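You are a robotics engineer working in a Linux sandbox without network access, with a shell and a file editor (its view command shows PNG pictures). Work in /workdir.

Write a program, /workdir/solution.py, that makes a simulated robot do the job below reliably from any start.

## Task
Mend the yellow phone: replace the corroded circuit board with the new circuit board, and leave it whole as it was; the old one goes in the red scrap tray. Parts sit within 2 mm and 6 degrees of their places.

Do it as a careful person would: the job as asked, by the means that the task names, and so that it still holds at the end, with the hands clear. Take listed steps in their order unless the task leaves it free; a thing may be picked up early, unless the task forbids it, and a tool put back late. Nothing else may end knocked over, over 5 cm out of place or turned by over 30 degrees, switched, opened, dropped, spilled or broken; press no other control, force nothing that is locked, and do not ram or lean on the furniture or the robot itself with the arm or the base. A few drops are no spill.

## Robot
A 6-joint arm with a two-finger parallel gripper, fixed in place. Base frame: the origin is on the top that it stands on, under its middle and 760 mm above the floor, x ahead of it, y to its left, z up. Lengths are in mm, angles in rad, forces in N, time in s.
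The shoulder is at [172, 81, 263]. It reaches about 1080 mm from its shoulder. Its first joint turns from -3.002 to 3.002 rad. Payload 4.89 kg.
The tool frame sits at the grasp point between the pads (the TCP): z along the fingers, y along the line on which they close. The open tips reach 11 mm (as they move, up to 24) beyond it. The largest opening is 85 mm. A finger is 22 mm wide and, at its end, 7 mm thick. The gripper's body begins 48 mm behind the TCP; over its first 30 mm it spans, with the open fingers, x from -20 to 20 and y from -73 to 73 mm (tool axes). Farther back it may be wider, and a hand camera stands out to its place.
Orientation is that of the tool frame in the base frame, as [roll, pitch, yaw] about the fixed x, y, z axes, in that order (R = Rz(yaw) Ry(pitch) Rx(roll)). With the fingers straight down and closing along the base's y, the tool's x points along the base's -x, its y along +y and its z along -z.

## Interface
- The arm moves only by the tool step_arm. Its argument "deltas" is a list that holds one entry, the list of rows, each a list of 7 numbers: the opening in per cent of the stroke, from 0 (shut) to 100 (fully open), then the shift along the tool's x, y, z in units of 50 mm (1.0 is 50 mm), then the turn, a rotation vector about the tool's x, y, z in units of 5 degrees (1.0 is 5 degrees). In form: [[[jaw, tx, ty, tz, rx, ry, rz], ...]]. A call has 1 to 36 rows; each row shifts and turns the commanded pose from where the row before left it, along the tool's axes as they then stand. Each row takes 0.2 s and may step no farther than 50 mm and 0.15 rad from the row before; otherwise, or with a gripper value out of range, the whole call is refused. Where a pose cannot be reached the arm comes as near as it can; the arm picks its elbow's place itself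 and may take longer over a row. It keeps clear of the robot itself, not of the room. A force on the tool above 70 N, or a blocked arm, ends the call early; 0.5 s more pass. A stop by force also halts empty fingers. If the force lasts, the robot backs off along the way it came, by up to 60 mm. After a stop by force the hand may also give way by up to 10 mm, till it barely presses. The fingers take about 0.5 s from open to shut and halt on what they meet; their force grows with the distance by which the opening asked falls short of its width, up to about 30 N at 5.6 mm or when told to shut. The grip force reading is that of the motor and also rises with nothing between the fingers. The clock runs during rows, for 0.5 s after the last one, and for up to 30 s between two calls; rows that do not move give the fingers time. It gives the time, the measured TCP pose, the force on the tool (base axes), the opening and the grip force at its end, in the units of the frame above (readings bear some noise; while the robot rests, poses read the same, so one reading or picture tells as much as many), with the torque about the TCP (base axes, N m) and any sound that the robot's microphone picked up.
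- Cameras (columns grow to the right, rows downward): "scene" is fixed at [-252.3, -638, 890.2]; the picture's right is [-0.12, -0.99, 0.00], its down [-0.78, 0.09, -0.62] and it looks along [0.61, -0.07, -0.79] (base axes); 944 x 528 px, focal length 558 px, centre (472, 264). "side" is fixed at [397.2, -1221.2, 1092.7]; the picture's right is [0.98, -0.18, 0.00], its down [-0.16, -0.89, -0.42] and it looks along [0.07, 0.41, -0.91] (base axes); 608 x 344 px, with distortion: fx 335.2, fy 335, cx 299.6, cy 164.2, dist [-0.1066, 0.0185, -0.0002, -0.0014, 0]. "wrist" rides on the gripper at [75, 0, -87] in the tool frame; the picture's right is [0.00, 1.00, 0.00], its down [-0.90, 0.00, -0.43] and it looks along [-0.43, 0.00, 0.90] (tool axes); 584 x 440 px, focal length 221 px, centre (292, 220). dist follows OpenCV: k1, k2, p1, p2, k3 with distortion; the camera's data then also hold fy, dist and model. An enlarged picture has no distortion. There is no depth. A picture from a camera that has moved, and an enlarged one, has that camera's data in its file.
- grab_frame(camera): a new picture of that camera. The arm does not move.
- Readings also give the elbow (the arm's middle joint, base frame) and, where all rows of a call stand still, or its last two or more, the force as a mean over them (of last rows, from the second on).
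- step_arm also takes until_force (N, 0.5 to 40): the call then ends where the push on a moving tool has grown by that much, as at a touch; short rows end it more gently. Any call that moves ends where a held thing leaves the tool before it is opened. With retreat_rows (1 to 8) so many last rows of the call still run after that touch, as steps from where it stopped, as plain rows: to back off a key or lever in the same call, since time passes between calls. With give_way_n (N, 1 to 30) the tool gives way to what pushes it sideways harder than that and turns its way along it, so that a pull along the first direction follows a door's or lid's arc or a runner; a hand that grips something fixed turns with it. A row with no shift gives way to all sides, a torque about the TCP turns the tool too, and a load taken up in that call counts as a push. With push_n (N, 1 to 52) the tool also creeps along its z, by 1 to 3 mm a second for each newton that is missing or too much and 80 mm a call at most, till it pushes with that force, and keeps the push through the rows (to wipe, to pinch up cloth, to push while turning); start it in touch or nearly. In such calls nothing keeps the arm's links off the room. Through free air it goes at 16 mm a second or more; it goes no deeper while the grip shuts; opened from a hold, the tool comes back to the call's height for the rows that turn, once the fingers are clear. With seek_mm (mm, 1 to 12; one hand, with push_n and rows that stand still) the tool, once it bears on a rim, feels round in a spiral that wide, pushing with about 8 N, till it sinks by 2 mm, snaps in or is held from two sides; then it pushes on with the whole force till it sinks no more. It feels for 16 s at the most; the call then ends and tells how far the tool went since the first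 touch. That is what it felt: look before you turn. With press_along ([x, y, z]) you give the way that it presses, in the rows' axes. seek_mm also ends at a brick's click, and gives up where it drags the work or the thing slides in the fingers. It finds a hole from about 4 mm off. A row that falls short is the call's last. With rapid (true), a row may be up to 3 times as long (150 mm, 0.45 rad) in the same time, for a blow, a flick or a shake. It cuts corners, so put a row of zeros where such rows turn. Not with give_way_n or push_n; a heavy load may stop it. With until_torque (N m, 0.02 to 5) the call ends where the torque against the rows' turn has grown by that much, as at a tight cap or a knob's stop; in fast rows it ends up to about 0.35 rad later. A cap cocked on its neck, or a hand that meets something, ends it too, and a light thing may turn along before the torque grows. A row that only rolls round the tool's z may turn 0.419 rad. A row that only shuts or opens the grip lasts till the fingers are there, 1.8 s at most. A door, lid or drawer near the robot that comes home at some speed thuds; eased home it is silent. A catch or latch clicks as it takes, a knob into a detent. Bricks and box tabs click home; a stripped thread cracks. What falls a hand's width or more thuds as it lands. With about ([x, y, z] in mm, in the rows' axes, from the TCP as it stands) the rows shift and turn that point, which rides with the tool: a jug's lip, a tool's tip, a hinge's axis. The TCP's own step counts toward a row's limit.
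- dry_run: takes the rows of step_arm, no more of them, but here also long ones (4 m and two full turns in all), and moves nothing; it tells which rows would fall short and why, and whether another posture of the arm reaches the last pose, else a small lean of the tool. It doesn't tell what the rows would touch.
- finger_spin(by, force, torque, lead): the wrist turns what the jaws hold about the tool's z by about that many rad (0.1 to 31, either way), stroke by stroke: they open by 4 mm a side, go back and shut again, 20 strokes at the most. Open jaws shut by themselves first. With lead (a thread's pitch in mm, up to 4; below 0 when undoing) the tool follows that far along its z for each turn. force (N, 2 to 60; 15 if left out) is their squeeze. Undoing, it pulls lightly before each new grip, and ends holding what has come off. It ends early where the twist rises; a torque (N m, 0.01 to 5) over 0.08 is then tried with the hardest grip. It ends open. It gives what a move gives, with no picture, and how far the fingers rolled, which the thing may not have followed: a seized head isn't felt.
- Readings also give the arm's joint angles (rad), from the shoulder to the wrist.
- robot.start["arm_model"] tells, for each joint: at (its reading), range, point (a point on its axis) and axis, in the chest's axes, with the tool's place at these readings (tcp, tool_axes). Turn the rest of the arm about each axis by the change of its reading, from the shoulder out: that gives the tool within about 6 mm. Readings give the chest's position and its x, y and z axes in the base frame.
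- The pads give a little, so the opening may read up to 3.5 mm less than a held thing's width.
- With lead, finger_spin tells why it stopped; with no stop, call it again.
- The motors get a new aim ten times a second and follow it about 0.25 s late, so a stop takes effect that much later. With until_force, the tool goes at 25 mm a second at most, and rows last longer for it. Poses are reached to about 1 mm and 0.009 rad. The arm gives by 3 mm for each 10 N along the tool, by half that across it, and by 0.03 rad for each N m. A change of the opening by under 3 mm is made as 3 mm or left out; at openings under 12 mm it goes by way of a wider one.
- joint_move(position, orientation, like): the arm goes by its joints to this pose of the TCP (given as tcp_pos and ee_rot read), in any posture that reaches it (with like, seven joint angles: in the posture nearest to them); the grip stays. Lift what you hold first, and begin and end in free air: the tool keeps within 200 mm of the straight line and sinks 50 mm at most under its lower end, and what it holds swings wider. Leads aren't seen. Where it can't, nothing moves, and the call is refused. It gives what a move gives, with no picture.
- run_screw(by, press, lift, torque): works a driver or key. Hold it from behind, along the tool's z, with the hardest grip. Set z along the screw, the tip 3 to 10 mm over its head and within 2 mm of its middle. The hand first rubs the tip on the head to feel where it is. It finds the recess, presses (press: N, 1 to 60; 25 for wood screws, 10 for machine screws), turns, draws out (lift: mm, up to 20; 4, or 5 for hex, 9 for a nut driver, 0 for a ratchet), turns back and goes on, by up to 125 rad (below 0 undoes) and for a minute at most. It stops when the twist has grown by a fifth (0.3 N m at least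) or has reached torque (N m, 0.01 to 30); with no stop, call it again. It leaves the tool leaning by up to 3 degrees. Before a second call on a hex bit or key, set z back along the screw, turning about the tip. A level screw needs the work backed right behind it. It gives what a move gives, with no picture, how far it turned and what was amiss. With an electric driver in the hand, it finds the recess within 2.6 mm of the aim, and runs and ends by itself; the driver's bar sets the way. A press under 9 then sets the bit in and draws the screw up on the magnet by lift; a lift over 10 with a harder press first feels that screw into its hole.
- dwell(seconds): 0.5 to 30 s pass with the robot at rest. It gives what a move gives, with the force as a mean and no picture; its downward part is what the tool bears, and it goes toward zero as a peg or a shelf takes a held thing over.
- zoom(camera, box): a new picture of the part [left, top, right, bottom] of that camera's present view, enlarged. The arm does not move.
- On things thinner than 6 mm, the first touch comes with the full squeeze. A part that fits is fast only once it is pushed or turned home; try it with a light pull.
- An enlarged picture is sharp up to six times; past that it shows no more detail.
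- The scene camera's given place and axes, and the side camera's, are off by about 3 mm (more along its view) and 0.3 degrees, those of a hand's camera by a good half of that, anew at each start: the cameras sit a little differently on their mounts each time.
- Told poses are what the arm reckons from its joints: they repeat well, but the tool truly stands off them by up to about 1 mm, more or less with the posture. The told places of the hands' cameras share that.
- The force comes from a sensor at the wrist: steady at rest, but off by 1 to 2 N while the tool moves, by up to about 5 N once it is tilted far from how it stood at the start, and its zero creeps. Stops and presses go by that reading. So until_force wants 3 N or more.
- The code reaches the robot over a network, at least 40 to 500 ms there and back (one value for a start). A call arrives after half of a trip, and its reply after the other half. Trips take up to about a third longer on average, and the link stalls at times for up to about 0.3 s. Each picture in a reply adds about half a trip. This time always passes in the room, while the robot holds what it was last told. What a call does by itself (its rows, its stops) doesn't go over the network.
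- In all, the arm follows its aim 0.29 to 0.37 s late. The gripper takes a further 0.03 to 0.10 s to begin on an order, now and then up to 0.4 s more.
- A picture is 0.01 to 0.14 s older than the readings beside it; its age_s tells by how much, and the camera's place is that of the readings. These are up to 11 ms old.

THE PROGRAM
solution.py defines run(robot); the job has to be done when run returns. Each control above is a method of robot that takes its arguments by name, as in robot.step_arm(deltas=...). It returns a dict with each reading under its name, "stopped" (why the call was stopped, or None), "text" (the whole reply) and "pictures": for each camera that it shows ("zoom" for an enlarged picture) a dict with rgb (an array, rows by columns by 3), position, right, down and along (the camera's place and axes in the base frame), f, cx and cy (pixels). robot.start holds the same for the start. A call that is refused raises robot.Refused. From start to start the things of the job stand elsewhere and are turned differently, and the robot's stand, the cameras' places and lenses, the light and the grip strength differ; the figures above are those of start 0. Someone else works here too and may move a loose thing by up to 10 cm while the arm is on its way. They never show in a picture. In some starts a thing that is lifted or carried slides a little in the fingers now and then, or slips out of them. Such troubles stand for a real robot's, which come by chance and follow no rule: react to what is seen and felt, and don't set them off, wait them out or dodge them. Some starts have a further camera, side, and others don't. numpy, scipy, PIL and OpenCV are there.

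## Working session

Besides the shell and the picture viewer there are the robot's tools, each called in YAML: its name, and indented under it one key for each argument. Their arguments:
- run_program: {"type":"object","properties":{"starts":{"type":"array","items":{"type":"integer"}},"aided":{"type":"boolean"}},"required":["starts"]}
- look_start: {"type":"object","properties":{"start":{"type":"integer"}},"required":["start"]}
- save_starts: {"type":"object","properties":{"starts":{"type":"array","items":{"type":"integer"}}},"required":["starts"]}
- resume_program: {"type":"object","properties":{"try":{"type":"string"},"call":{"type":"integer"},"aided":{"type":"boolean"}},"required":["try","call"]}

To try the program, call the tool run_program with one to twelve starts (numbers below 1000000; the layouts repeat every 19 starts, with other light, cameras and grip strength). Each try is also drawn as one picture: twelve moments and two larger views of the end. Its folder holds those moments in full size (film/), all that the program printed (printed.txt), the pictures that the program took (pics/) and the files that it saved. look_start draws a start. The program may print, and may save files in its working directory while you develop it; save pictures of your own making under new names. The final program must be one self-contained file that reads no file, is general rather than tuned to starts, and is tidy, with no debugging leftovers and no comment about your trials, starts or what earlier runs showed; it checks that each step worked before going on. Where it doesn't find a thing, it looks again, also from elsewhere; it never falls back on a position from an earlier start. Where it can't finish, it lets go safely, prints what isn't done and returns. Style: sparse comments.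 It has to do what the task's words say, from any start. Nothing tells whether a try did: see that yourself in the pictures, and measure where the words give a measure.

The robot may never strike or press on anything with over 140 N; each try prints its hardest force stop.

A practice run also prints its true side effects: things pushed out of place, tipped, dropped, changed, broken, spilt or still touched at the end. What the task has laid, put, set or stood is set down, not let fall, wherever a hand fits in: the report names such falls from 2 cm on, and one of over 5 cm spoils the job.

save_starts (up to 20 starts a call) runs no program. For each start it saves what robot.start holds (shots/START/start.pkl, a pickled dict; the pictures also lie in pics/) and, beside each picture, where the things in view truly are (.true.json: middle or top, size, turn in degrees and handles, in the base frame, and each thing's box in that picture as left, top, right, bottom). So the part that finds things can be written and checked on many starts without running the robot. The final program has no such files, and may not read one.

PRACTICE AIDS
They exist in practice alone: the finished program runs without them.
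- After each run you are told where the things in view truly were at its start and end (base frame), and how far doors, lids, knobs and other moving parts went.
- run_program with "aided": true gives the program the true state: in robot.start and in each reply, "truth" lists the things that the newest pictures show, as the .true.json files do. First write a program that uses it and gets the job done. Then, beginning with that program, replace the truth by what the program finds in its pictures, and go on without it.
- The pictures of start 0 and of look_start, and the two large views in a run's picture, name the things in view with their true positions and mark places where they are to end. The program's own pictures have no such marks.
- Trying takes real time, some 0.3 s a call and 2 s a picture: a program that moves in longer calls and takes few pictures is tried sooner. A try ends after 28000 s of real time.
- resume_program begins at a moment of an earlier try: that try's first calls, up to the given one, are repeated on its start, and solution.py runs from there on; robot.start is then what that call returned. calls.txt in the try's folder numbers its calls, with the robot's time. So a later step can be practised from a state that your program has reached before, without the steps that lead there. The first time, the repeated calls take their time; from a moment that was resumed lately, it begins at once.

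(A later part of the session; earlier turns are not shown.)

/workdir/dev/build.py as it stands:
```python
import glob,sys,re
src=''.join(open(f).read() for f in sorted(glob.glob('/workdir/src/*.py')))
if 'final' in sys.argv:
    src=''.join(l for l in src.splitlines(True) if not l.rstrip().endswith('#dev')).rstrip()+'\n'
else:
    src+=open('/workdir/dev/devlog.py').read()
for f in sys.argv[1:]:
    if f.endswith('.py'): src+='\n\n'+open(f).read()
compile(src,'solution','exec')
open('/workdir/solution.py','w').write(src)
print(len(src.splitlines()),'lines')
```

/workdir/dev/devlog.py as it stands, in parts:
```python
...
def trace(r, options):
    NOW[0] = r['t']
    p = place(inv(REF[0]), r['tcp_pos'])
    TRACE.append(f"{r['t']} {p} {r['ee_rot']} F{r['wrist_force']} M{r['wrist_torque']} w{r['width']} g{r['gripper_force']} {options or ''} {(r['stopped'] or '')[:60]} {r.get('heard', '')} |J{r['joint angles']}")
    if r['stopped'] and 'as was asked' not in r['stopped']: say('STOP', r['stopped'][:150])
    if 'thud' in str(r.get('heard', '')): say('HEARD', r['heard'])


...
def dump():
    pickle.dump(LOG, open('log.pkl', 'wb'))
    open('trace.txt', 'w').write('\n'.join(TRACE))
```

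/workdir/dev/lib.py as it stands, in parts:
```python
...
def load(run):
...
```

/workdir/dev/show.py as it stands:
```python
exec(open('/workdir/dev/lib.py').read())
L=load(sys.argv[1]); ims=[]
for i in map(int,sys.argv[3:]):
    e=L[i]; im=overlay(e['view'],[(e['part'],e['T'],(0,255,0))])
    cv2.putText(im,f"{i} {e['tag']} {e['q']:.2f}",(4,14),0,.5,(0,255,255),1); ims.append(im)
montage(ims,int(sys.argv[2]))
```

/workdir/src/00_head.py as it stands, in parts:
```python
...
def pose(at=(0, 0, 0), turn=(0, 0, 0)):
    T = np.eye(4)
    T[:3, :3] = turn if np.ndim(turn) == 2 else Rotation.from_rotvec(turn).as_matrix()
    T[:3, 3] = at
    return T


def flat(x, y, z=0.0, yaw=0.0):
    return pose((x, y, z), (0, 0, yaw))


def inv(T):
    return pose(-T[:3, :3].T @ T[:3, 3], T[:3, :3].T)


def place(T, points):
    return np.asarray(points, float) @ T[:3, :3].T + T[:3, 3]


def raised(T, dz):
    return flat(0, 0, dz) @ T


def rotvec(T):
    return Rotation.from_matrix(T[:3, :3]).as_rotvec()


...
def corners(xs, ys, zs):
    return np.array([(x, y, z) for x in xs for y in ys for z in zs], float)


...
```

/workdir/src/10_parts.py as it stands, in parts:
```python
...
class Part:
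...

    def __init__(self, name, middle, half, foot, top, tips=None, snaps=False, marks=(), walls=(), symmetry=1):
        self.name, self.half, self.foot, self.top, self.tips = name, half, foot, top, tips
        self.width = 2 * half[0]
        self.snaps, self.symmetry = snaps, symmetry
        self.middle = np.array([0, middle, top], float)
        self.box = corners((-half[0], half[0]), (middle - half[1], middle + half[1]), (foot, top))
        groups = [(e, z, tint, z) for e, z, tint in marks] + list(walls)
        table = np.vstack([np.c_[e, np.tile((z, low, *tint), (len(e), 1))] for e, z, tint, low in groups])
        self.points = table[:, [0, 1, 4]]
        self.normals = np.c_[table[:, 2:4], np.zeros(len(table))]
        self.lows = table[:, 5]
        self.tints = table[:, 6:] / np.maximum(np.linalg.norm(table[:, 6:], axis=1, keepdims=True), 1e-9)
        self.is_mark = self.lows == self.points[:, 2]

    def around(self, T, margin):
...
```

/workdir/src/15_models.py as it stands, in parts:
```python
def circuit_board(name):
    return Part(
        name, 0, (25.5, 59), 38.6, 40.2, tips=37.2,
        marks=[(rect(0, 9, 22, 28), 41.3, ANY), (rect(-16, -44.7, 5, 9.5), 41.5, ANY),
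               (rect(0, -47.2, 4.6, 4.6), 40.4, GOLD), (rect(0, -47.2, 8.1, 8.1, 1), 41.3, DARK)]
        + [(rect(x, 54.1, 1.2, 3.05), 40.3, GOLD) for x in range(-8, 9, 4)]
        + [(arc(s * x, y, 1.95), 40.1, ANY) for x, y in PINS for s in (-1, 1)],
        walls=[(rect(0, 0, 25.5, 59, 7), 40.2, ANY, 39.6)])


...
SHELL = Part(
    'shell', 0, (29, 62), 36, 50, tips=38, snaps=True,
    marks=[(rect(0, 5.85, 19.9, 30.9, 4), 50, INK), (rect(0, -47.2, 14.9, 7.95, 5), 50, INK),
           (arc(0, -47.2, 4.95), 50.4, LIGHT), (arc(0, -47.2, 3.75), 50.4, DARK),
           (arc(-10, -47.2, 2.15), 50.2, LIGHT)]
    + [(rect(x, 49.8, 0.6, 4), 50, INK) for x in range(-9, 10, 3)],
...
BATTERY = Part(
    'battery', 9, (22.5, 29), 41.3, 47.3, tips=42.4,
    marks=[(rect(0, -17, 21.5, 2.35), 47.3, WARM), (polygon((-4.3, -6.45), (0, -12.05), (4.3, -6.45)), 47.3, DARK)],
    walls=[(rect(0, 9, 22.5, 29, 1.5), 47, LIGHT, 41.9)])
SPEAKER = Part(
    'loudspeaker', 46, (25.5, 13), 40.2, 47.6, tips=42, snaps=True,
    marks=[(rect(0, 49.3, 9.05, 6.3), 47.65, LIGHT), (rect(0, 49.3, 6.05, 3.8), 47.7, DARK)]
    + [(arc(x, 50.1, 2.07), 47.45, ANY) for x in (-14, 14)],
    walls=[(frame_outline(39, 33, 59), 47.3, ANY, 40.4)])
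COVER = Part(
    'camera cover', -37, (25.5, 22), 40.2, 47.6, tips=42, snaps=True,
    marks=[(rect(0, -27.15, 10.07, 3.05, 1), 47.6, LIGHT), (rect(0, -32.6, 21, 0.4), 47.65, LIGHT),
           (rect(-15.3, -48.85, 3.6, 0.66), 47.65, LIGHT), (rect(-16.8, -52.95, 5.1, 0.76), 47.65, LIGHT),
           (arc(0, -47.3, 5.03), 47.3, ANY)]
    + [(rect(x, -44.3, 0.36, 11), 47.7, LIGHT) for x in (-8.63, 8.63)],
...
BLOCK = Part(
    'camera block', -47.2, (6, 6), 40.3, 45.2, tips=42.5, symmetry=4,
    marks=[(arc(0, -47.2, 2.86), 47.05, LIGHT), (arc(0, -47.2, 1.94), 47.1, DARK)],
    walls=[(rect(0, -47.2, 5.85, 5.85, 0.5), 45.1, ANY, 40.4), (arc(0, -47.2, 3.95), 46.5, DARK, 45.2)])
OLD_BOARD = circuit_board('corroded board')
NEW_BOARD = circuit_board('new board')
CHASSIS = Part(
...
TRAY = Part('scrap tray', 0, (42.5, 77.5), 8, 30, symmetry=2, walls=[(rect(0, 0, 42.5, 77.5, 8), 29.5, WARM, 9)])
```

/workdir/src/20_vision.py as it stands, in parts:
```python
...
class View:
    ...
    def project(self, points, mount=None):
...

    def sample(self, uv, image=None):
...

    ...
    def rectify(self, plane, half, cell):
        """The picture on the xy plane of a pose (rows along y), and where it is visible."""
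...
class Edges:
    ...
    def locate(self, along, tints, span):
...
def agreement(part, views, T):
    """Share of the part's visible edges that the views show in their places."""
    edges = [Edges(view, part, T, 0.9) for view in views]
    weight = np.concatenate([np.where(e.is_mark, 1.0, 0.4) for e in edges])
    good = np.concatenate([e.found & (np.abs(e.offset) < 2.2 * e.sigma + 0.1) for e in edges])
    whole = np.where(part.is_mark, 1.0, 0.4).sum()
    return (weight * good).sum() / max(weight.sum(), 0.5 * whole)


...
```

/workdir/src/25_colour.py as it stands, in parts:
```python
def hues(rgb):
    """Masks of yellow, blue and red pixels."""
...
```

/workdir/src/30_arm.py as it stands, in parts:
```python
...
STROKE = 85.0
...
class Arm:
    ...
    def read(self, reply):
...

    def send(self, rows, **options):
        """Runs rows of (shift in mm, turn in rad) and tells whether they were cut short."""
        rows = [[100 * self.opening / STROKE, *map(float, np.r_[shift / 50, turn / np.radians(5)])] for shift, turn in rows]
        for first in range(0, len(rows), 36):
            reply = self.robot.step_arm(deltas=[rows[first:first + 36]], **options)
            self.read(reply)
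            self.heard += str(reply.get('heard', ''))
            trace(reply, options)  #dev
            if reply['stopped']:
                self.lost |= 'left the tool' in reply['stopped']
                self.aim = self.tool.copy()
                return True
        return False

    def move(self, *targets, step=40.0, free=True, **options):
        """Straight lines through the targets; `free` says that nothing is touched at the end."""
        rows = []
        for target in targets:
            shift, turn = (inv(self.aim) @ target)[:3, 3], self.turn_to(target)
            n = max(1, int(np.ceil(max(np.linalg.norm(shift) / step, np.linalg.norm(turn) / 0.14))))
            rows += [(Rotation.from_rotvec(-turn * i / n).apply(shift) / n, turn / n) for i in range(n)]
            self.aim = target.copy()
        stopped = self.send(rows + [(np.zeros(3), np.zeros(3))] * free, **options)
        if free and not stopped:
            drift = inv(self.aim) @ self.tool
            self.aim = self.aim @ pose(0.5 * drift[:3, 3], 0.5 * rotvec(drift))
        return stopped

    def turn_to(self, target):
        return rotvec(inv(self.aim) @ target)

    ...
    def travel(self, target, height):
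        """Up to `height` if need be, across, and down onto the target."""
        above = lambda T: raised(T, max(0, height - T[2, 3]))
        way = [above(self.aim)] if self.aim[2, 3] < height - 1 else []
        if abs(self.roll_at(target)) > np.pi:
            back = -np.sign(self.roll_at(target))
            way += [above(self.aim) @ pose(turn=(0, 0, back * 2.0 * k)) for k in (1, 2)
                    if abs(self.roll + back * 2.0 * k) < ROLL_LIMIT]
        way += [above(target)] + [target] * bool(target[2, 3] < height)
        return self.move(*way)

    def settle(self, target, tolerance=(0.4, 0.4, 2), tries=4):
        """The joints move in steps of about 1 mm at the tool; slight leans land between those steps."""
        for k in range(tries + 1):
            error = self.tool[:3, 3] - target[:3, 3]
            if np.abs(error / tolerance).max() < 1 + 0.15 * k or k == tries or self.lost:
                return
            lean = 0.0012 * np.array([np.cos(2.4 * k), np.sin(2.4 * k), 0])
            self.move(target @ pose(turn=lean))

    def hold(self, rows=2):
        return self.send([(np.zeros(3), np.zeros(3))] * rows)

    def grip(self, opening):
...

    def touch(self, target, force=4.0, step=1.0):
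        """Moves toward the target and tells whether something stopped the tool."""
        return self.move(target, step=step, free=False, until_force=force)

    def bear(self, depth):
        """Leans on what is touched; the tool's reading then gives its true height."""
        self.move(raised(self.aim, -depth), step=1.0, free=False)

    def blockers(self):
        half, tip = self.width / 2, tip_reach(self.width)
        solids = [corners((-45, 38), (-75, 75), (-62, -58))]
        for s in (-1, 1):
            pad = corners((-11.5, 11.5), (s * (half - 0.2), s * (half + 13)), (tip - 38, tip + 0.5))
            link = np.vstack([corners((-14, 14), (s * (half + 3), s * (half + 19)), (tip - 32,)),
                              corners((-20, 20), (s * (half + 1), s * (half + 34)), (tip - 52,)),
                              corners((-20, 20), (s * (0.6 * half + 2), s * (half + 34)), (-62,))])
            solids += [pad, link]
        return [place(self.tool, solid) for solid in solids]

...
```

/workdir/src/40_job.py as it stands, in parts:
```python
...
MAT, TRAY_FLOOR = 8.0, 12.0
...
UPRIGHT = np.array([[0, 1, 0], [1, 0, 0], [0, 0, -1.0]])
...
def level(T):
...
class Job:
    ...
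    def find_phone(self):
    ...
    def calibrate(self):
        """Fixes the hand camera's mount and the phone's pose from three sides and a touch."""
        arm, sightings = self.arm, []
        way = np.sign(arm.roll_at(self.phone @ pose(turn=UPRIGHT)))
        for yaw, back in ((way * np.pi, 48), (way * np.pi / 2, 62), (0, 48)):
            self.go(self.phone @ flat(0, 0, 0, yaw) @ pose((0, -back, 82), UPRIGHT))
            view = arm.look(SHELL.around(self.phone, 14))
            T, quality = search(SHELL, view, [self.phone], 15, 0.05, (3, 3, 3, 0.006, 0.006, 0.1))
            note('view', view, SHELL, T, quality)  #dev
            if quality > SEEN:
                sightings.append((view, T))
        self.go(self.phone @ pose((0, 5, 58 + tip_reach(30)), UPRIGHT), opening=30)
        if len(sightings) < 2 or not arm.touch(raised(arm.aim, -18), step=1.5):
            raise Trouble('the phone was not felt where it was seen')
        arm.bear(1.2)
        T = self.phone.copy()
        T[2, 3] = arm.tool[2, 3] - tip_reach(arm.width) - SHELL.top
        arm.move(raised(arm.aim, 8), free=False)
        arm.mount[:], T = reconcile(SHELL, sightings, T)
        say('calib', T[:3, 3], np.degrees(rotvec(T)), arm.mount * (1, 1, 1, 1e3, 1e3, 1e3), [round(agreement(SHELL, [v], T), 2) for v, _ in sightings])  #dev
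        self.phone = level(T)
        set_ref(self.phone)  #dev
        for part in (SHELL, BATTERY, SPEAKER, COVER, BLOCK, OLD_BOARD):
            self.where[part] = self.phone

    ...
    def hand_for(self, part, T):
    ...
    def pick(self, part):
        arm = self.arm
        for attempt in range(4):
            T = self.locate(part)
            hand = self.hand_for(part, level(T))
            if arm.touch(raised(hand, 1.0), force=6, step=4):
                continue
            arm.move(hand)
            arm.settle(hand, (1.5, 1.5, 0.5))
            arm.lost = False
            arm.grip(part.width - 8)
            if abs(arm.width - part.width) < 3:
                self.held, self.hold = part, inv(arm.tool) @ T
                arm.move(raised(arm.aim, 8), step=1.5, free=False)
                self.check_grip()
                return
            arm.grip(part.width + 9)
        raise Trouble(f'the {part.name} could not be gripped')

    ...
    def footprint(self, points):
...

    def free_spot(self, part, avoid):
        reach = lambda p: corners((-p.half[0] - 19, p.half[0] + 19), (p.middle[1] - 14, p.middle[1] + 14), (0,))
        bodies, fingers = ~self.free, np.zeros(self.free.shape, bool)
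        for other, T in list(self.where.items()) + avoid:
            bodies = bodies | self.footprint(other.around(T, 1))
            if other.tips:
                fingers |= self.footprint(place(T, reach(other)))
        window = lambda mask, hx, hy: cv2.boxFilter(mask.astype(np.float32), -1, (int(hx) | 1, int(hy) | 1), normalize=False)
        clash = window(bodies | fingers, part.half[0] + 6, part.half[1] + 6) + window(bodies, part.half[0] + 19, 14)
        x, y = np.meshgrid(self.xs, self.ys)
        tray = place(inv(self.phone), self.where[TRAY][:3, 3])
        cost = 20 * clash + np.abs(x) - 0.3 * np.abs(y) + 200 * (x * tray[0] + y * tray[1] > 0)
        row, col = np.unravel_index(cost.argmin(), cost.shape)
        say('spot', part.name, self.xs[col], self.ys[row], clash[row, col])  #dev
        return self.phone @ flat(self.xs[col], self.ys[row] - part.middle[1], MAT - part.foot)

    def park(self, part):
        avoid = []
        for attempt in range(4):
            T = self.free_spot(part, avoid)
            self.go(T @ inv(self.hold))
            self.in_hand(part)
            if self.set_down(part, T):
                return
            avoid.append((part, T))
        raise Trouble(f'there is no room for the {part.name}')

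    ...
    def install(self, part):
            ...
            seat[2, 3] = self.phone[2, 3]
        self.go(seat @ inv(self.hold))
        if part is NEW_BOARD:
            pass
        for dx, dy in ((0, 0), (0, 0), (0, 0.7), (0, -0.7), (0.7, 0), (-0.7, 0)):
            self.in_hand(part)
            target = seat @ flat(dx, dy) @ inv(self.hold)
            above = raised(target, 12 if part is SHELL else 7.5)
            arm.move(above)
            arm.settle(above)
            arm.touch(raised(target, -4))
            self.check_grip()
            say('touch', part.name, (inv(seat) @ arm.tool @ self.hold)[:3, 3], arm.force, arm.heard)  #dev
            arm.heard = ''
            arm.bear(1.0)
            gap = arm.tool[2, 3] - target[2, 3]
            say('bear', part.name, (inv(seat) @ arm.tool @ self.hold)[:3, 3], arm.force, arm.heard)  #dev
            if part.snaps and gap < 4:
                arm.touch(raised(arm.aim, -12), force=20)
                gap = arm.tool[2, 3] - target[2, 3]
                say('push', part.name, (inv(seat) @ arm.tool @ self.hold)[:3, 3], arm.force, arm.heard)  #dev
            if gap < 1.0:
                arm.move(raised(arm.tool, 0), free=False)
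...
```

```bash
cd /workdir; python - <<'E'
s=open('src/30_arm.py').read()
old=s[s.index("    def send(self"):s.index("    def turn_to")]
new='''    def send(self, rows, **options):
        """Runs rows of (shift in mm, turn in rad); returns why they were cut short, if they were."""
        rows = [[100 * self.opening / STROKE, *map(float, np.r_[shift / 50, turn / np.radians(5)])] for shift, turn in rows]
        for first in range(0, len(rows), 36):
            reply = self.robot.step_arm(deltas=[rows[first:first + 36]], **options)
            self.read(reply)
            self.heard += str(reply.get('heard', ''))
            trace(reply, options)  #dev
            if reply['stopped']:
                self.lost |= 'left the tool' in reply['stopped']
                self.aim = self.tool.copy()
                return reply['stopped']
        return None

    def move(self, *targets, step=40.0, free=False, **options):
        """Straight lines through the targets; `free` says that nothing is touched at the end."""
        rows = []
        for target in targets:
            shift, turn = (inv(self.aim) @ target)[:3, 3], self.turn_to(target)
            n = max(1, int(np.ceil(max(np.linalg.norm(shift) / step, np.linalg.norm(turn) / 0.14))))
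            rows += [(Rotation.from_rotvec(-turn * i / n).apply(shift) / n, turn / n) for i in range(n)]
            self.aim = target.copy()
        stopped = self.send(rows + [(np.zeros(3), np.zeros(3))] * free, **options)
        if free and not stopped:
            drift = inv(self.aim) @ self.tool
            self.aim = self.aim @ pose(0.25 * drift[:3, 3], 0.15 * rotvec(drift))
        return stopped

'''
s=s.replace(old,new)
s=s.replace("        return self.move(*way)\n","        return self.move(*way, free=True)\n")
old=s[s.index("    def settle("):s.index("    def hold(")]
s=s.replace(old,"")
old=s[s.index("    def touch("):s.index("    def blockers(")]
new='''    def touch(self, target, force=4.0, step=1.0):
        """Moves straight toward the target and tells whether something stopped the tool."""
        start = self.aim[:3, 3].copy()
        way = target[:3, 3] - start
        stopped = self.move(target, step=step, until_force=force)
        if stopped and "row's line" in stopped:
            self.aim = pose(start + way * (way @ (self.tool[:3, 3] - start)) / (way @ way), target[:3, :3])
        return bool(stopped)

    def lift(self, height, **options):
        return self.move(raised(self.aim, height), **options)

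'''
s=s.replace(old,new)
open('src/30_arm.py','w').write(s)

s=open('src/10_parts.py').read()
s=s.replace("snaps=False, marks","snaps=False, blue=False, marks").replace("self.snaps, self.symmetry = snaps, symmetry","self.snaps, self.blue, self.symmetry = snaps, blue, symmetry")
s=s.replace("def circuit_board(name):","def circuit_board(name, blue):").replace("tips=37.2,","tips=36.9, blue=blue,")
s=s.replace("        groups = [","        self.face = self.middle + corners(*(np.linspace(-0.8, 0.8, 7) * h for h in half), (0,))\n        groups = [")
open('src/10_parts.py','w').write(s)
s=open('src/15_models.py').read()
s=s.replace("circuit_board('corroded board')","circuit_board('corroded board', blue=False)").replace("circuit_board('new board')","circuit_board('new board', blue=True)")
open('src/15_models.py','w').write(s)
s=open('src/20_vision.py').read()
s=s.replace("""    return (weight * good).sum() / max(weight.sum(), 0.5 * whole)
""","""    share = (weight * good).sum() / max(weight.sum(), 0.5 * whole)
    red, _, blue = views[0].sample(views[0].project(place(T, part.face))[None])[0].T + 12
    return share if part.blue else share * min(1, 1.25 - np.mean(blue > 1.5 * red))
""")
open('src/20_vision.py','w').write(s)

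s=open('src/40_job.py').read()
s=s.replace(", free=False)",")").replace("arm.bear(1.2)","arm.lift(-1.3)").replace("arm.bear(1.0)","arm.lift(-1.3)")
s=s.replace("""            arm.move(hand)
            arm.settle(hand, (1.5, 1.5, 0.5))
""","")
s=s.replace("if arm.touch(raised(hand, 1.0), force=6, step=4):","if arm.touch(hand, force=6, step=4):")
s=s.replace("""            arm.move(above)
            arm.settle(above)
""","""            arm.move(above, free=True)
""")
old=s[s.index("    def free_spot("):s.index("    def park(")]
new='''    def free_spot(self, part, avoid):
        """A place on the mat near the part's seat with room all round, also for the fingers."""
        taken = ~self.free
        for other, T in list(self.where.items()) + avoid:
            if other is not part or avoid:
                taken = taken | self.footprint(other.around(T, 1))
        room = 2 * cv2.distanceTransform((~taken).astype(np.uint8), cv2.DIST_L2, 5)
        least = lambda hx, hy: cv2.erode(room, np.ones((int(hy) | 1, int(hx) | 1), np.uint8), borderValue=0)
        room = np.minimum(least(part.half[0] + 14, 12) + 6, least(*part.half))
        x, y = np.meshgrid(self.xs, self.ys)
        cost = np.hypot(x, 0.7 * (y - part.middle[1])) + 0.3 * (28 - room).clip(0) ** 2
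        row, col = np.unravel_index(cost.argmin(), cost.shape)
        say('spot', part.name, self.xs[col], self.ys[row], room[row, col])  #dev
        return self.phone @ flat(self.xs[col], self.ys[row] - part.middle[1], MAT - part.foot)

'''
s=s.replace(old,new)
open('src/40_job.py','w').write(s)
E
cat > /tmp/t3.py <<'E'
exec(open('/workdir/dev/lib.py').read())
def say(*a): print(*a)
L=load('009')
j=Job.__new__(Job); j.phone=L[8]['phone']; j.where={NEW_BOARD:L[4]['T'],TRAY:L[7]['T']}
j.free=np.zeros((161,321),bool)
for i in(4,7):
    image, seen, j.xs, j.ys = L[i]['view'].rectify(raised(j.phone, MAT), (320, 160), 2.0)
    j.free |= hues(image)[1] & seen
j.free = cv2.morphologyEx(j.free.astype(np.uint8), cv2.MORPH_CLOSE, np.ones((4, 4), np.uint8)) > 0
im=np.dstack([j.free*120]*3).astype(np.uint8)
for p in (SHELL,BATTERY,SPEAKER,COVER,BLOCK):
    j.where[p]=j.free_spot(p,[]); im[j.footprint(p.around(j.where[p],0))]=(0,255,255)
cv2.imwrite('/tmp/m.png',cv2.resize(im[::-1],None,fx=2,fy=2))
print(agreement(BLOCK,[L[24]['view']],L[24]['T']),agreement(BLOCK,[L[25]['view']],L[25]['T']))
for r in('007','008_start0','008_start3','009'):
    print([ (round(e['q'],2),round(agreement(e['part'],[e['view']],e['T']),2)) for e in load(r) if e['T'] is not None and e['q']>.55 and abs(e['q']-agreement(e['part'],[e['view']],e['T']))>.02])
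E
python /tmp/t3.py; python dev/build.py
```

```text
893 linesTraceback (most recent call last):
  File "/tmp/t3.py", line 1, in <module>
    exec(open('/workdir/dev/lib.py').read())
    ~~~~^^^^^^^^^^^^^^^^^^^^^^^^^^^^^^^^^^^^
  File "<string>", line 3, in <module>
  File "src", line 174, in <module>
TypeError: circuit_board() got an unexpected keyword argument 'blue'
```

```bash
cd /workdir; sed -i 's/def circuit_board(name):/def circuit_board(name, blue):/; s/tips=37.2,/tips=36.9, blue=blue,/' src/1*.py; grep -n "def circuit_board\|tips=36.9" src/*.py; python /tmp/t3.py; python dev/build.py
```

```text
src/15_models.py:1:def circuit_board(name, blue):
src/15_models.py:3:        name, 0, (25.5, 59), 38.6, 40.2, tips=36.9, blue=blue,
spot shell -100.0 0.0 26.0
spot battery 100.0 8.0 26.0
spot loudspeaker 100.0 74.0 24.0
spot camera cover 94.0 -62.0 18.0
spot camera block -76.0 94.0 24.0
0.7800189843379213 0.442453725676317
[(np.float64(0.98), np.float64(0.94)), (np.float64(0.98), np.float64(0.94))]
[]
[]
[(np.float64(0.88), np.float64(0.78)), (np.float64(0.77), np.float64(0.44)), (np.float64(0.75), np.float64(0.45)), (np.float64(0.74), np.float64(0.41)), (np.float64(0.74), np.float64(0.41))]
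893 lines
```

run_program:
  starts: [3]

```text
start 3: the program ran to its end; ended at 53 s after 38 calls; force stops 0; side effects: fix holder was pushed out of place; fix shell is still touched; picture: runs/010_start3/film.png
truly, at the start (base frame, mm): new circuit board middle [357.0, -385.0, 17.0], turned 135.0 degrees; phone shell middle [502.0, -530.0, 43.0], turned 135.0 degrees; red scrap tray top [643.0, -672.0, 12.0], turned 135.0 degrees
truly, at the end (base frame, mm): new circuit board middle [357.0, -385.0, 17.0], turned 135.0 degrees; phone shell middle [502.0, -530.0, 122.0], turned 135.0 degrees; red scrap tray top [643.0, -672.0, 12.0], turned 135.0 degrees; phone holder middle [502.0, -530.0, 106.0], turned 135.0 degrees; blue repair mat middle [509.0, -523.0, 8.0], turned 135.0 degrees; scrap tray middle [643.0, -672.0, 19.0], turned 135.0 degrees; screw dish middle [184.0, -417.0, 7.0], turned 135.0 degrees; star bit middle [280.0, -792.0, 16.0], turned 132.0 degrees; star bit middle [296.0, -809.0, 16.0], turned 132.0 degrees; star bit middle [329.0, -850.0, 16.0], turned 132.0 degrees; wallet flap middle [217.0, -767.0, 13.0], turned to 0.0 degrees (shut 178.0, open 0.0); bit wallet middle [285.0, -844.0, 18.0], turned 132.0 degrees; star bit middle [245.0, -820.0, 16.0], turned 132.0 degrees; cross bit middle [251.0, -825.0, 16.0], turned 132.0 degrees; flat bit middle [256.0, -830.0, 16.0], turned 132.0 degrees; opening strip middle [452.0, -918.0, 12.0], turned 140.0 degrees
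truly, parts that move: wallet flap turns from 178 (shut) to 0 (open) degrees: 0 at the start, 0 to 0 on the way, 0 at the end; tweezer leg turns from 0 (shut) to 3 (open) degrees: -0 at the start, -0 to -0 on the way, -0 at the end
5 [0] phone shell [ 500.44 -533.14   53.27] r[ -0.1  -0.  -45.1] 1.00 
8 [1] view shell [ 502.48 -533.93   53.4 ] r[  0.1  -0.1 -45.1] 1.00 
11 [2] view shell [ 499.45 -531.11   53.32] r[ -0.2  -0.1 -45.1] 1.00 
15 [3] view shell [ 502.42 -527.91   53.27] r[ -0.1   0.  -45. ] 1.00 
20 calib [ 502.52 -530.95    0.21] [  0.05  -0.08 -45.34] [ 2.05  0.41  3.7  -0.63 -0.43  5.35] [np.float64(1.0), np.float64(1.0), np.float64(1.0)]
22 [4] survey new board [-205.11   -0.6    15.18] r[ 0.2 -0.3 -0.2] 0.96 
22 [5] survey scrap tray [-188.26  -42.15   29.97] r[ 0.  -0.  -0.2] 0.07 
22 [6] survey new board [274.28  14.36  16.64] r[ 0.1 -0.1 -0.9] 0.25 
22 [7] survey scrap tray [199.51  -0.74  30.65] r[-0.1 -0.   0.1] 0.63 
29 [8] locate shell [-0.51 -0.19 50.2 ] r[-0.1 -0.   0. ] 1.00 
34 spot shell -100.00 0.00 26.00
36 [9] in hand shell [ 0.    0.11 -0.03] r[-0.1 -0.   0.3] 1.00 
38 set down shell 28.07
38 spot shell 100.00 0.00 20.00
42 [10] in hand shell [ 0.02  0.01 -0.01] r[ 0. -0. -0.] 1.00 
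43 set down shell 28.06
43 spot shell 0.00 0.00 0.00
46 [11] in hand shell [ 0.04  0.02 -0.05] r[-0.1 -0.  -0. ] 1.00 
48 set down shell 28.21
48 spot shell 0.00 0.00 0.00
50 [12] in hand shell [ 0.02  0.   -0.03] r[-0.1 -0.  -0. ] 1.00 
52 set down shell 28.08
Not done: Trouble('there is no room for the shell')
52 [13] end None  0.00
```

```bash
cd /workdir; sed -n '/locate shell/,/set down/p' runs/010_start3/trace.txt | cut -d'|' -f1 | cut -c1-170; for r in 009_start3 008_start3 008_start0 007_start1; do echo $r; sed -n '/locate shell/,/spot shell/p' runs/$r/trace.txt | cut -d'|' -f1 | cut -c1-170 | tail -4; done; python dev/show.py 010 2 9 13
```

```text
## [8] locate shell [-0.51 -0.19 50.2 ] r[-0.1 -0.   0. ] 1.00 
30.7 [-0.54 -0.05 57.59] [3.141, -0.005, 0.777] F[-0.4, -0.2, 0.6] M[0.02, -0.05, 0.01] w67.2 g0.2 {'until_force': 6}   
32.2 [-0.33 -0.12 57.89] [3.14, -0.003, 0.785] F[-0.2, 0.3, 2.4] M[-0.01, 0.0, 0.02] w58.0 g36.1    
34.1 [-1.4   0.37 58.49] [-3.14, -0.005, 0.785] F[-0.2, 0.0, -16.3] M[-0.02, -0.03, 0.02] w58.0 g34.9    
## spot shell -100.00 0.00 26.00
35.0 [-0.61 -0.69 72.89] [3.14, -0.004, 0.785] F[0.0, -0.3, -15.1] M[-0.01, -0.01, 0.0] w58.0 g35.0    
36.5 [-99.82  -0.08  72.79] [3.141, -0.004, 0.785] F[-0.2, 0.0, -16.7] M[0.0, -0.02, 0.02] w58.0 g34.8    
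## [9] in hand shell [ 0.    0.11 -0.03] r[-0.1 -0.   0.3] 1.00 
38.4 [-100.18    0.42   57.79] [3.141, -0.004, 0.785] F[-0.2, 0.0, -14.4] M[-0.06, 0.0, 0.03] w58.0 g35.0 {'until_force': 5} stopped in row 6: the force on the tool chang
## set down shell 28.07
009_start3
31.5 [ 0.26  0.46 56.99] [3.142, 0.0, 0.784] F[-0.1, -0.2, 0.1] M[0.03, -0.01, 0.0] w67.2 g0.2    
33.0 [-0.44  0.45 57.09] [-3.14, 0.0, 0.784] F[2.0, 3.3, 0.0] M[0.06, 0.09, 0.03] w58.0 g35.0    
34.9 [ 0.12 -0.53 64.39] [3.136, -0.004, 0.783] F[-0.1, -0.1, -0.6] M[0.02, -0.01, 0.0] w58.0 g35.1   pop 
## spot shell -88.00 56.00 0.00
008_start3
35.5 [ 0.26 -0.47 57.49] [3.142, 0.009, 0.782] F[-0.5, 0.0, -0.1] M[-0.01, -0.07, 0.0] w67.2 g0.1   
37.0 [-0.38 -0.4  57.79] [-3.14, 0.009, 0.782] F[-3.2, 1.5, 3.0] M[0.11, 0.2, 0.0] w58.0 g35.1   
38.9 [ 0.18  0.03 64.89] [3.136, 0.005, 0.782] F[-0.5, 0.0, -0.2] M[0.0, -0.06, 0.0] w58.0 g35.7   pop
## spot shell -88.00 56.00 0.00
008_start0
31.9 [-0.14 -0.02 56.87] [3.14, 0.0, 0.787] F[-0.1, -0.3, 0.1] M[0.04, -0.02, 0.02] w67.1 g0.2   
34.0 [-0.21 -0.09 57.17] [3.14, 0.002, 0.787] F[0.1, -0.3, -0.4] M[0.05, 0.0, 0.01] w58.1 g29.9   pop
36.0 [-0.21 -0.09 64.27] [3.14, 0.002, 0.787] F[0.1, 0.6, -1.0] M[-0.09, 0.01, 0.0] w58.1 g29.5   
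## spot shell -90.00 58.00 0.00
007_start1
41.3 [-0.05  0.05 57.42] [-3.138, 0.004, 1.568] F[0.7, -0.3, 1.1] M[0.05, 0.09, 0.0] w67.2 g0.0   
43.2 [ 0.15  0.05 57.92] [-3.138, 0.002, 1.568] F[0.9, -0.2, 1.1] M[0.02, 0.09, 0.01] w58.1 g32.3   
45.4 [ 0.35  0.05 65.32] [-3.138, 0.002, 1.568] F[0.4, -0.9, -0.6] M[0.12, 0.06, -0.02] w58.1 g32.0   pop
## spot shell -90.00 56.00 0.00
```

```bash
cd /workdir; cat > dev/x_pull.py <<'E'
def run(robot):
    job = Job(robot); arm = job.arm
    job.find_phone(); job.calibrate()
    def rep(tag):
        say(tag, place(inv(job.phone), arm.tool[:3, 3]), np.degrees(rotvec(inv(job.phone) @ arm.tool @ pose(turn=UPRIGHT.T))), 'F', job.phone[:3, :3].T @ arm.force, arm.width, arm.heard); h = arm.heard; arm.heard = ''
        return h
    T = job.locate(SHELL)
    hand = job.hand_for(SHELL, level(T))
    arm.touch(hand, 6, 4)
    arm.grip(61); rep('near')
    arm.grip(50); popped = rep('grip')
    for k in range(8):
        if popped or arm.force[2] < -14: break
        arm.lift(1.0); popped = rep('lift')
    if not popped:
        arm.hold(10); popped = rep('wait')
    base = arm.aim.copy()
    for turn in ((0, .017, 0), (0, .035, 0), (0, .05, 0), (0, -.035, 0), (0, 0, 0), (.035, 0, 0), (-.035, 0, 0), (0, 0, .035), (0, 0, -.035)):
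        if popped: break
        arm.move(base @ pose(turn=turn)); popped = rep(f'turn{turn}')
    arm.lift(3); rep('after')
    arm.touch(raised(hand, -3), 4); rep('touch')
    for k in range(9):
        arm.lift(-1.0)
        if rep('push'): break
    arm.move(hand); rep('back')
    popped = ''
    for k in range(8):
        if popped or arm.force[2] < -14: break
        arm.lift(1.0); popped = rep('lift')
    dump()
E
python dev/build.py dev/x_pull.py
```

```text
926 lines
```

run_program:
  starts: [3,1]

```text
start 3: the program ran to its end; ended at 50 s after 41 calls; force stops 0; side effects: fix shell is still touched; picture: runs/011_start3/film.png
truly, at the start (base frame, mm): new circuit board middle [357.0, -385.0, 17.0], turned 135.0 degrees; phone shell middle [502.0, -530.0, 43.0], turned 135.0 degrees; red scrap tray top [643.0, -672.0, 12.0], turned 135.0 degrees
truly, at the end (base frame, mm): new circuit board middle [357.0, -385.0, 17.0], turned 135.0 degrees; phone shell middle [502.0, -531.0, 50.0], turned 135.0 degrees; red scrap tray top [644.0, -672.0, 12.0], turned 135.0 degrees; phone holder middle [502.0, -531.0, 26.0], turned 135.0 degrees; blue repair mat middle [509.0, -523.0, 8.0], turned 135.0 degrees; scrap tray middle [644.0, -672.0, 19.0], turned 135.0 degrees; screw dish middle [184.0, -417.0, 7.0], turned 135.0 degrees; star bit middle [280.0, -792.0, 16.0], turned 132.0 degrees; star bit middle [296.0, -809.0, 16.0], turned 132.0 degrees; star bit middle [329.0, -850.0, 16.0], turned 132.0 degrees; wallet flap middle [217.0, -767.0, 13.0], turned to 0.0 degrees (shut 178.0, open 0.0); bit wallet middle [285.0, -844.0, 18.0], turned 132.0 degrees; star bit middle [245.0, -820.0, 16.0], turned 132.0 degrees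; cross bit middle [251.0, -825.0, 16.0], turned 132.0 degrees; flat bit middle [256.0, -830.0, 16.0], turned 132.0 degrees; opening strip middle [452.0, -918.0, 12.0], turned 140.0 degrees
truly, parts that move: wallet flap turns from 178 (shut) to 0 (open) degrees: 0 at the start, 0 to 0 on the way, 0 at the end; tweezer leg turns from 0 (shut) to 3 (open) degrees: -0 at the start, -0 to -0 on the way, -0 at the end
0] phone shell [ 500.49 -533.11   53.26] r[ -0.1  -0.  -45.1] 1.00 
8 [1] view shell [ 502.39 -533.84   53.43] r[  0.1  -0.1 -45.1] 1.00 
11 [2] view shell [ 499.75 -531.1    53.61] r[ -0.1  -0.1 -45. ] 1.00 
14 [3] view shell [ 502.38 -527.91   53.3 ] r[ -0.2   0.  -45. ] 1.00 
20 calib [ 502.45 -530.98    0.23] [  0.13  -0.19 -44.44] [ 1.8  -0.57  3.47 -6.65  4.64 -9.44] [np.float64(1.0), np.float64(1.0), np.float64(0.95)]
22 [4] locate shell [ 0.43  0.24 50.36] r[-0.5 -0.2 -0. ] 1.00 
25 near [ 0.9   0.44 57.47] [-0.11  0.32 -0.07] F [-0.32 -0.53  0.21] 60.90 
26 grip [-0.23  0.45 57.47] [-0.11  0.61 -0.18] F [-3.81  0.33  1.44] 58.00 
27 lift [-0.16  0.37 57.47] [-0.11  0.61 -0.18] F [-3.67  0.74  0.3 ] 58.00 
28 lift [-0.16  0.37 57.47] [-0.11  0.61 -0.18] F [-2.47  0.66 -2.1 ] 58.00 
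29 lift [-0.16  0.37 57.47] [-0.11  0.66 -0.18] F [-3.03  0.67 -5.  ] 58.00 
30 lift [ 1.25 -0.2  61.47] [ 0.11  0.09 -0.18] F [-0.14  0.14 -0.3 ] 58.00 pop
31 after [ 1.32  0.01 64.27] [ 0.11  0.09 -0.18] F [ 0.14 -0.14 -0.5 ] 58.00 
33 touch [ 0.05  0.02 58.87] [ 0.11  0.21 -0.18] F [-0.35  0.07  0.5 ] 58.00 
34 push [ 0.05  0.02 58.77] [ 0.11  0.21 -0.18] F [-0.7   0.29  2.4 ] 58.00 
35 push [ 0.05  0.02 58.67] [ 0.11  0.21 -0.18] F [-0.84  0.43  4.7 ] 58.00 
36 push [ 0.12  0.09 58.57] [ 0.    0.32 -0.18] F [-1.55  0.16  7.4 ] 58.00 
37 push [ 0.19  0.02 58.57] [ 0.    0.32 -0.18] F [-2.47  0.8   9.3 ] 58.00 
38 push [ 0.19  0.02 58.47] [ 0.    0.32 -0.18] F [-3.24  1.02 11.8 ] 58.00 
39 push [ 0.19  0.02 58.47] [ 0.    0.32 -0.18] F [-4.16  0.96 13.9 ] 58.00 
40 push [ 0.19  0.02 58.37] [ 0.    0.32 -0.18] F [-5.01  1.39 16.4 ] 58.00 
41 push [ 0.26 -0.05 58.37] [ 0.    0.32 -0.18] F [-5.86  1.4  18.2 ] 58.00 
42 push [ 0.4   0.09 58.07] [ 0.    0.32 -0.18] F [-6.92  1.48 20.6 ] 58.00 
42 back [ 0.4   0.09 58.47] [ 0.11  0.21 -0.18] F [-0.92  0.08  3.9 ] 58.00 
43 lift [ 0.4   0.09 58.57] [ 0.11  0.21 -0.18] F [-0.64 -0.06  3.  ] 58.00 
44 lift [ 0.12  0.09 58.57] [ 0.11  0.21 -0.18] F [-0.07 -0.07  0.7 ] 58.00 
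45 lift [ 0.12  0.09 59.37] [ 0.11  0.09 -0.18] F [-0.21 -0.21 -0.2 ] 58.00 
46 lift [ 0.26 -0.05 60.47] [ 0.11  0.09 -0.18] F [-0.14  0.   -0.1 ] 58.00 
47 lift [ 0.19  0.02 61.97] [ 0.11  0.09 -0.18] F [-0.14  0.   -0.1 ] 58.00 
48 lift [ 0.12 -0.19 63.07] [ 0.11  0.09 -0.18] F [ 0.07  0.07 -0.2 ] 58.00 
49 lift [ 0.4   0.09 63.97] [ 0.11  0.09 -0.18] F [-0.29 -0.28 -0.4 ] 58.00 
50 lift [ 0.19  0.02 64.67] [ 0.11  0.09 -0.18] F [-0.07  0.07 -0.4 ] 58.00

start 1: the program ran to its end; ended at 64 s after 39 calls; force stops 0; side effects: fix shell is still touched; picture: runs/011_start1/film.png
truly, at the start (base frame, mm): new circuit board middle [425.0, -20.0, 17.0], turned 180.0 degrees; phone shell middle [630.0, -20.0, 43.0], turned 180.0 degrees; red scrap tray top [830.0, -20.0, 12.0], turned 180.0 degrees
truly, at the end (base frame, mm): new circuit board middle [425.0, -20.0, 17.0], turned 180.0 degrees; phone shell middle [631.0, -20.0, 50.0], turned -180.0 degrees; red scrap tray top [830.0, -20.0, 12.0], turned 180.0 degrees; phone holder middle [630.0, -20.0, 26.0], turned 180.0 degrees; blue repair mat middle [630.0, -10.0, 8.0], turned 180.0 degrees; scrap tray middle [830.0, -20.0, 19.0], turned 180.0 degrees; screw dish middle [325.0, -165.0, 7.0], turned 180.0 degrees; wallet flap middle [595.0, -389.0, 13.0], turned to 0.0 degrees (shut 178.0, open 0.0); bit wallet middle [698.0, -395.0, 18.0], turned 177.0 degrees; opening strip middle [869.0, -330.0, 12.0], turned -175.0 degrees; tweezer leg middle [917.0, -339.0, 16.0], turned to -0.0 degrees (shut 0.0, open 3.0)
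truly, parts that move: wallet flap turns from 178 (shut) to 0 (open) degrees: 0 at the start, 0 to 0 on the way, 0 at the end; tweezer leg turns from 0 (shut) to 3 (open) degrees: -0 at the start, -0 to -0 on the way, -0 at the end
5 [0] phone shell [630.14 -20.36  46.69] r[-0.  -0.1 -0. ] 1.00 
10 [1] view shell [629.16 -19.82  46.73] r[ 0.1  0.2 -0. ] 1.00 
14 [2] view shell [630.32 -20.51  46.76] r[-0.1  0.  -0. ] 0.99 
18 [3] view shell [629.39 -21.29  46.57] r[-0.3 -0.1 -0. ] 1.00 
25 calib [629.3  -20.61   0.08] [ 0.15 -0.01  0.2 ] [-0.29 -0.01 -3.62 -4.77  2.08 -3.14] [np.float64(1.0), np.float64(0.99), np.float64(0.95)]
26 [4] locate shell [ 0.43  0.36 50.56] r[-0.5 -0.  -0. ] 1.00 
31 near [ 0.9   0.   57.62] [-0.11 -0.32  0.1 ] F [ 0.54 -0.51  0.  ] 61.20 
33 grip [ 0.3   0.   57.52] [-0.11 -0.21  0.1 ] F [-0.62 -0.77  0.43] 58.10 
35 lift [ 0.3   0.   57.52] [-0.11 -0.21  0.1 ] F [ 1.3 -1.1 -2.6] 58.10 
37 lift [ 0.4  -0.1  59.72] [-0.11 -0.21  0.1 ] F [-0.5 -0.3  0. ] 58.10 pop
38 after [ 0.5  -0.1  62.52] [-0.11 -0.21  0.1 ] F [ 1.2 -0.3  0.1] 58.10 
41 touch [ 0.3  -0.1  58.72] [-0.11 -0.21  0.1 ] F [ 0.4 -0.3  1.1] 58.10 
42 push [ 0.3  -0.1  58.72] [-0.11 -0.21  0.1 ] F [-0.  -0.3  3.3] 58.10 
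43 push [ 0.5  -0.1  58.62] [-0.11 -0.21  0.1 ] F [-0.6 -0.2  5.5] 58.10 
45 push [ 0.7  -0.2  58.62] [-0.11 -0.21  0.1 ] F [-1.1 -0.3  8. ] 58.10 
46 push [ 0.7  -0.2  58.52] [-0.11 -0.21  0.1 ] F [-2.5   0.31 10.9 ] 58.10 
47 push [ 0.7  -0.2  58.52] [-0.11 -0.21  0.1 ] F [-3.4   0.31 13.3 ] 58.10 
48 push [ 0.8  -0.2  58.42] [-0.11 -0.21  0.1 ] F [-4.2   0.41 15.9 ] 58.10 
50 push [ 0.8  -0.2  58.42] [-0.17 -0.21  0.1 ] F [-3.4  -1.39 17.6 ] 58.10 
51 push [ 0.9  -0.3  58.32] [-0.17 -0.21  0.1 ] F [-5.5   1.12 20.5 ] 58.10 
52 push [ 0.9  -0.3  58.22] [-0.17 -0.21  0.1 ] F [-4.7  -0.88 22.7 ] 58.10 
53 back [ 0.8   0.1  58.62] [-0.17 -0.32  0.1 ] F [ 0.39 -1.6   3.8 ] 58.10 
54 lift [ 0.8   0.1  58.72] [-0.11 -0.21  0.1 ] F [ 0.4 -0.8  0.8] 58.10 
56 lift [ 0.9   0.1  59.82] [-0.11 -0.21  0.1 ] F [ 0.1 -0.1  0.2] 58.10 
57 lift [ 0.9   0.2  60.52] [-0.11 -0.21  0.1 ] F [ 0.3 -0.   0.1] 58.10 
58 lift [ 0.8   0.2  61.52] [-0.11 -0.21  0.1 ] F [-0.2  0.7  0.3] 58.10 
60 lift [ 0.7   0.3  62.62] [-0.11 -0.21  0.1 ] F [0.1 0.7 0.8] 58.10 
61 lift [ 0.8   0.2  63.52] [-0.11 -0.21  0.1 ] F [0.3 0.6 1.1] 58.10 
62 lift [ 0.8   0.4  64.32] [-0.11 -0.21  0.1 ] F [0.3 0.1 1. ] 58.10 
64 lift [ 0.7   0.3  65.12] [-0.11 -0.21  0.1 ] F [0.6 0.1 0.6] 58.10
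```

```bash
cd /workdir; sed -n 18,30p runs/010_start3/calls.txt | cut -c1-200; cat > dev/x_pull.py <<'E'
def run(robot):
    robot.start['pictures'] = robot.grab_frame(camera='wrist')['pictures']
    arm = Arm(robot); arm.opening = 50
    def rep(tag):
        say(tag, arm.tool[:3, 3], 'F', arm.force, arm.width, arm.heard); h = arm.heard; arm.heard = ''
        return h
    hand = arm.aim.copy()
    popped = rep('start')
    for k in range(8):
        if popped or arm.force[2] < -13: break
        arm.lift(1.0); popped = rep('lift')
    base = arm.aim.copy()
    for turn in ((0, .017, 0), (0, -.017, 0), (.017, 0, 0), (-.017, 0, 0), (0, 0, .017), (0, 0, -.017)):
        if popped: break
        arm.move(base @ pose(turn=turn)); popped = rep(f'turn{turn}')
    if not popped:
        arm.move(hand); arm.grip(64); rep('open'); arm.lift(2); arm.grip(50); popped = rep('regrip')
        for k in range(8):
            if popped or arm.force[2] < -13: break
            arm.lift(1.0); popped = rep('lift')
    arm.touch(raised(hand, -3), 4); rep('touch')
    for k in range(9):
        arm.lift(-2.0)
        if rep('push') or arm.force[2] > 42: break
    arm.move(hand); rep('back')
    popped = ''
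    for k in range(4):
        if popped or arm.force[2] < -13: break
        arm.lift(1.5); popped = rep('lift')
    arm.move(raised(hand, 1)); arm.grip(66); arm.lift(22); arm.grip(20)
    arm.touch(raised(hand, 10), 4); rep('touch top')
    for k in range(9):
        arm.lift(-2.0)
        if rep('push') or arm.force[2] > 42: break
    arm.lift(30)
    dump()
E
python dev/build.py dev/x_pull.py
```

```text
18 30.7 s step_arm
19 32.2 s step_arm
20 34.1 s step_arm
21 35.0 s step_arm
22 36.5 s step_arm
23 36.6 s zoom
24 38.4 s step_arm
25 39.3 s step_arm
26 41.5 s step_arm
27 41.6 s zoom
28 43.4 s step_arm
29 44.5 s step_arm
30 45.9 s step_arm
931 lines
```

resume_program:
  try: "runs/010_start3"
  call: 19

```text
start 3: the program ran to its end; ended at 76 s after 41 calls; force stops 0; side effects: none; picture: runs/012_start3/film.png
truly, at the start (base frame, mm): new circuit board middle [357.0, -385.0, 17.0], turned 135.0 degrees; phone shell middle [502.0, -530.0, 43.0], turned 135.0 degrees; red scrap tray top [643.0, -672.0, 12.0], turned 135.0 degrees
truly, at the end (base frame, mm): new circuit board middle [357.0, -386.0, 17.0], turned 135.0 degrees; phone shell middle [502.0, -531.0, 43.0], turned 135.0 degrees; red scrap tray top [644.0, -672.0, 12.0], turned 135.0 degrees; phone holder middle [502.0, -531.0, 26.0], turned 135.0 degrees; blue repair mat middle [509.0, -523.0, 8.0], turned 135.0 degrees; scrap tray middle [644.0, -672.0, 19.0], turned 135.0 degrees; screw dish middle [184.0, -417.0, 7.0], turned 135.0 degrees; star bit middle [280.0, -792.0, 16.0], turned 132.0 degrees; star bit middle [296.0, -809.0, 16.0], turned 132.0 degrees; star bit middle [329.0, -850.0, 16.0], turned 132.0 degrees; wallet flap middle [217.0, -767.0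, 13.0], turned to 0.0 degrees (shut 178.0, open 0.0); bit wallet middle [285.0, -844.0, 18.0], turned 132.0 degrees; star bit middle [245.0, -820.0, 16.0], turned 132.0 degrees; cross bit middle [251.0, -825.0, 16.0], turned 132.0 degrees; flat bit middle [256.0, -830.0, 16.0], turned 132.0 degrees; opening strip middle [452.0, -918.0, 12.0], turned 140.0 degrees
truly, parts that move: wallet flap turns from 178 (shut) to 0 (open) degrees: 0 at the start, 0 to 0 on the way, 0 at the end; tweezer leg turns from 0 (shut) to 3 (open) degrees: -0 at the start, -0 to -0 on the way, -0 at the end
0 start [ 502.1 -530.8   58. ] F [-0.27  0.    1.6 ] 58.00 
33 lift [ 502.1 -530.8   58. ] F [-0.1 -0.2  0.3] 58.00 
34 lift [ 502.1 -530.8   58. ] F [ 0.  -0.4 -2.9] 58.00 
35 lift [ 502.1 -530.8   58. ] F [ 0.1 -0.6 -5.9] 58.00 
36 lift [ 502.1 -530.7   58.1] F [ 0.2 -0.7 -8.8] 58.00 
37 lift [ 502.1 -530.7   58.1] F [  0.1  -1.2 -11.8] 58.00 
38 lift [ 502.1 -530.7   58.1] F [  0.1  -1.2 -14.9] 58.00 
39 turn(0, 0.017, 0) [ 501.8 -530.7   58.5] F [  0.3  -0.4 -14.4] 58.00 
40 turn(0, -0.017, 0) [ 502.2 -530.2   59. ] F [  0.6   0.8 -14.7] 58.00 
40 turn(0.017, 0, 0) [ 501.9 -531.1   58.8] F [  0.   -0.9 -15.8] 58.00 
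41 turn(-0.017, 0, 0) [ 501.4 -530.2   58.5] F [ -0.3   0.1 -15.5] 58.00 
42 turn(0, 0, 0.017) [ 501.5 -530.2   58.1] F [ -0.9   0.1 -15.7] 58.00 
44 turn(0, 0, -0.017) [ 501.7 -530.5   63.2] F [-0.2 -0.4 -0.6] 58.00 pop
46 touch [ 501.7 -530.6   59.4] F [0.2 0.1 0.6] 58.00 
47 push [ 501.7 -530.7   59.3] F [-0.7  1.1  4.5] 58.00 
48 push [ 501.8 -530.8   59.2] F [-1.2  2.3  8.9] 58.00 
49 push [ 501.8 -530.9   59.1] F [-2.1  3.6 13.2] 58.00 
50 push [ 501.9 -531.    59. ] F [-2.8  5.2 17.9] 58.00 
50 push [ 501.9 -531.1   59. ] F [-3.3  5.9 20.1] 58.00 
51 push [ 502.  -531.1   58.6] F [-2.   4.1 23. ] 58.00 
52 push [ 502.  -530.7   58. ] F [-5.7  9.4 28.5] 58.00 snap
53 back [ 502.  -530.7   58.1] F [0.2 0.2 0.9] 58.00 
54 lift [ 502.  -530.7   58.1] F [ 0.5 -0.3 -2.3] 58.00 
55 lift [ 502.  -530.7   58.1] F [ 0.9 -1.4 -8.2] 58.00 
56 lift [ 502.  -530.7   58.1] F [  1.1  -1.1 -11.6] 58.00 
57 lift [ 501.8 -530.2   58.3] F [ -0.1   0.  -16.5] 58.00 
66 touch top [ 502.2 -530.9   74.2] F [ 0.  -0.2  0.8] 20.40 
67 push [ 502.3 -531.    74.1] F [-0.8  1.2  4.5] 20.40 
68 push [ 502.4 -531.    74. ] F [-1.3  2.4  8.8] 20.40 
69 push [ 502.5 -531.2   73.8] F [-1.8  3.5 13.2] 20.70 
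70 push [ 502.4 -531.2   73.8] F [-0.3  4.3 17.3] 20.70 
71 push [ 502.4 -531.4   73.9] F [-1.9  5.3 22. ] 17.20 
72 push [ 502.4 -531.4   73.9] F [-2.9  4.4 25.7] 17.20 
73 push [ 502.4 -531.4   73.8] F [-3.6  5.8 30.2] 17.20 
74 push [ 502.5 -531.5   73.8] F [-4.3  7.  34.6] 17.20 
74 push [ 502.6 -531.6   73.8] F [-4.6  7.1 36.7] 17.20 
76 STOP stopped in row 1: the held thing left the tool; the commanded pose is now the measured one
```

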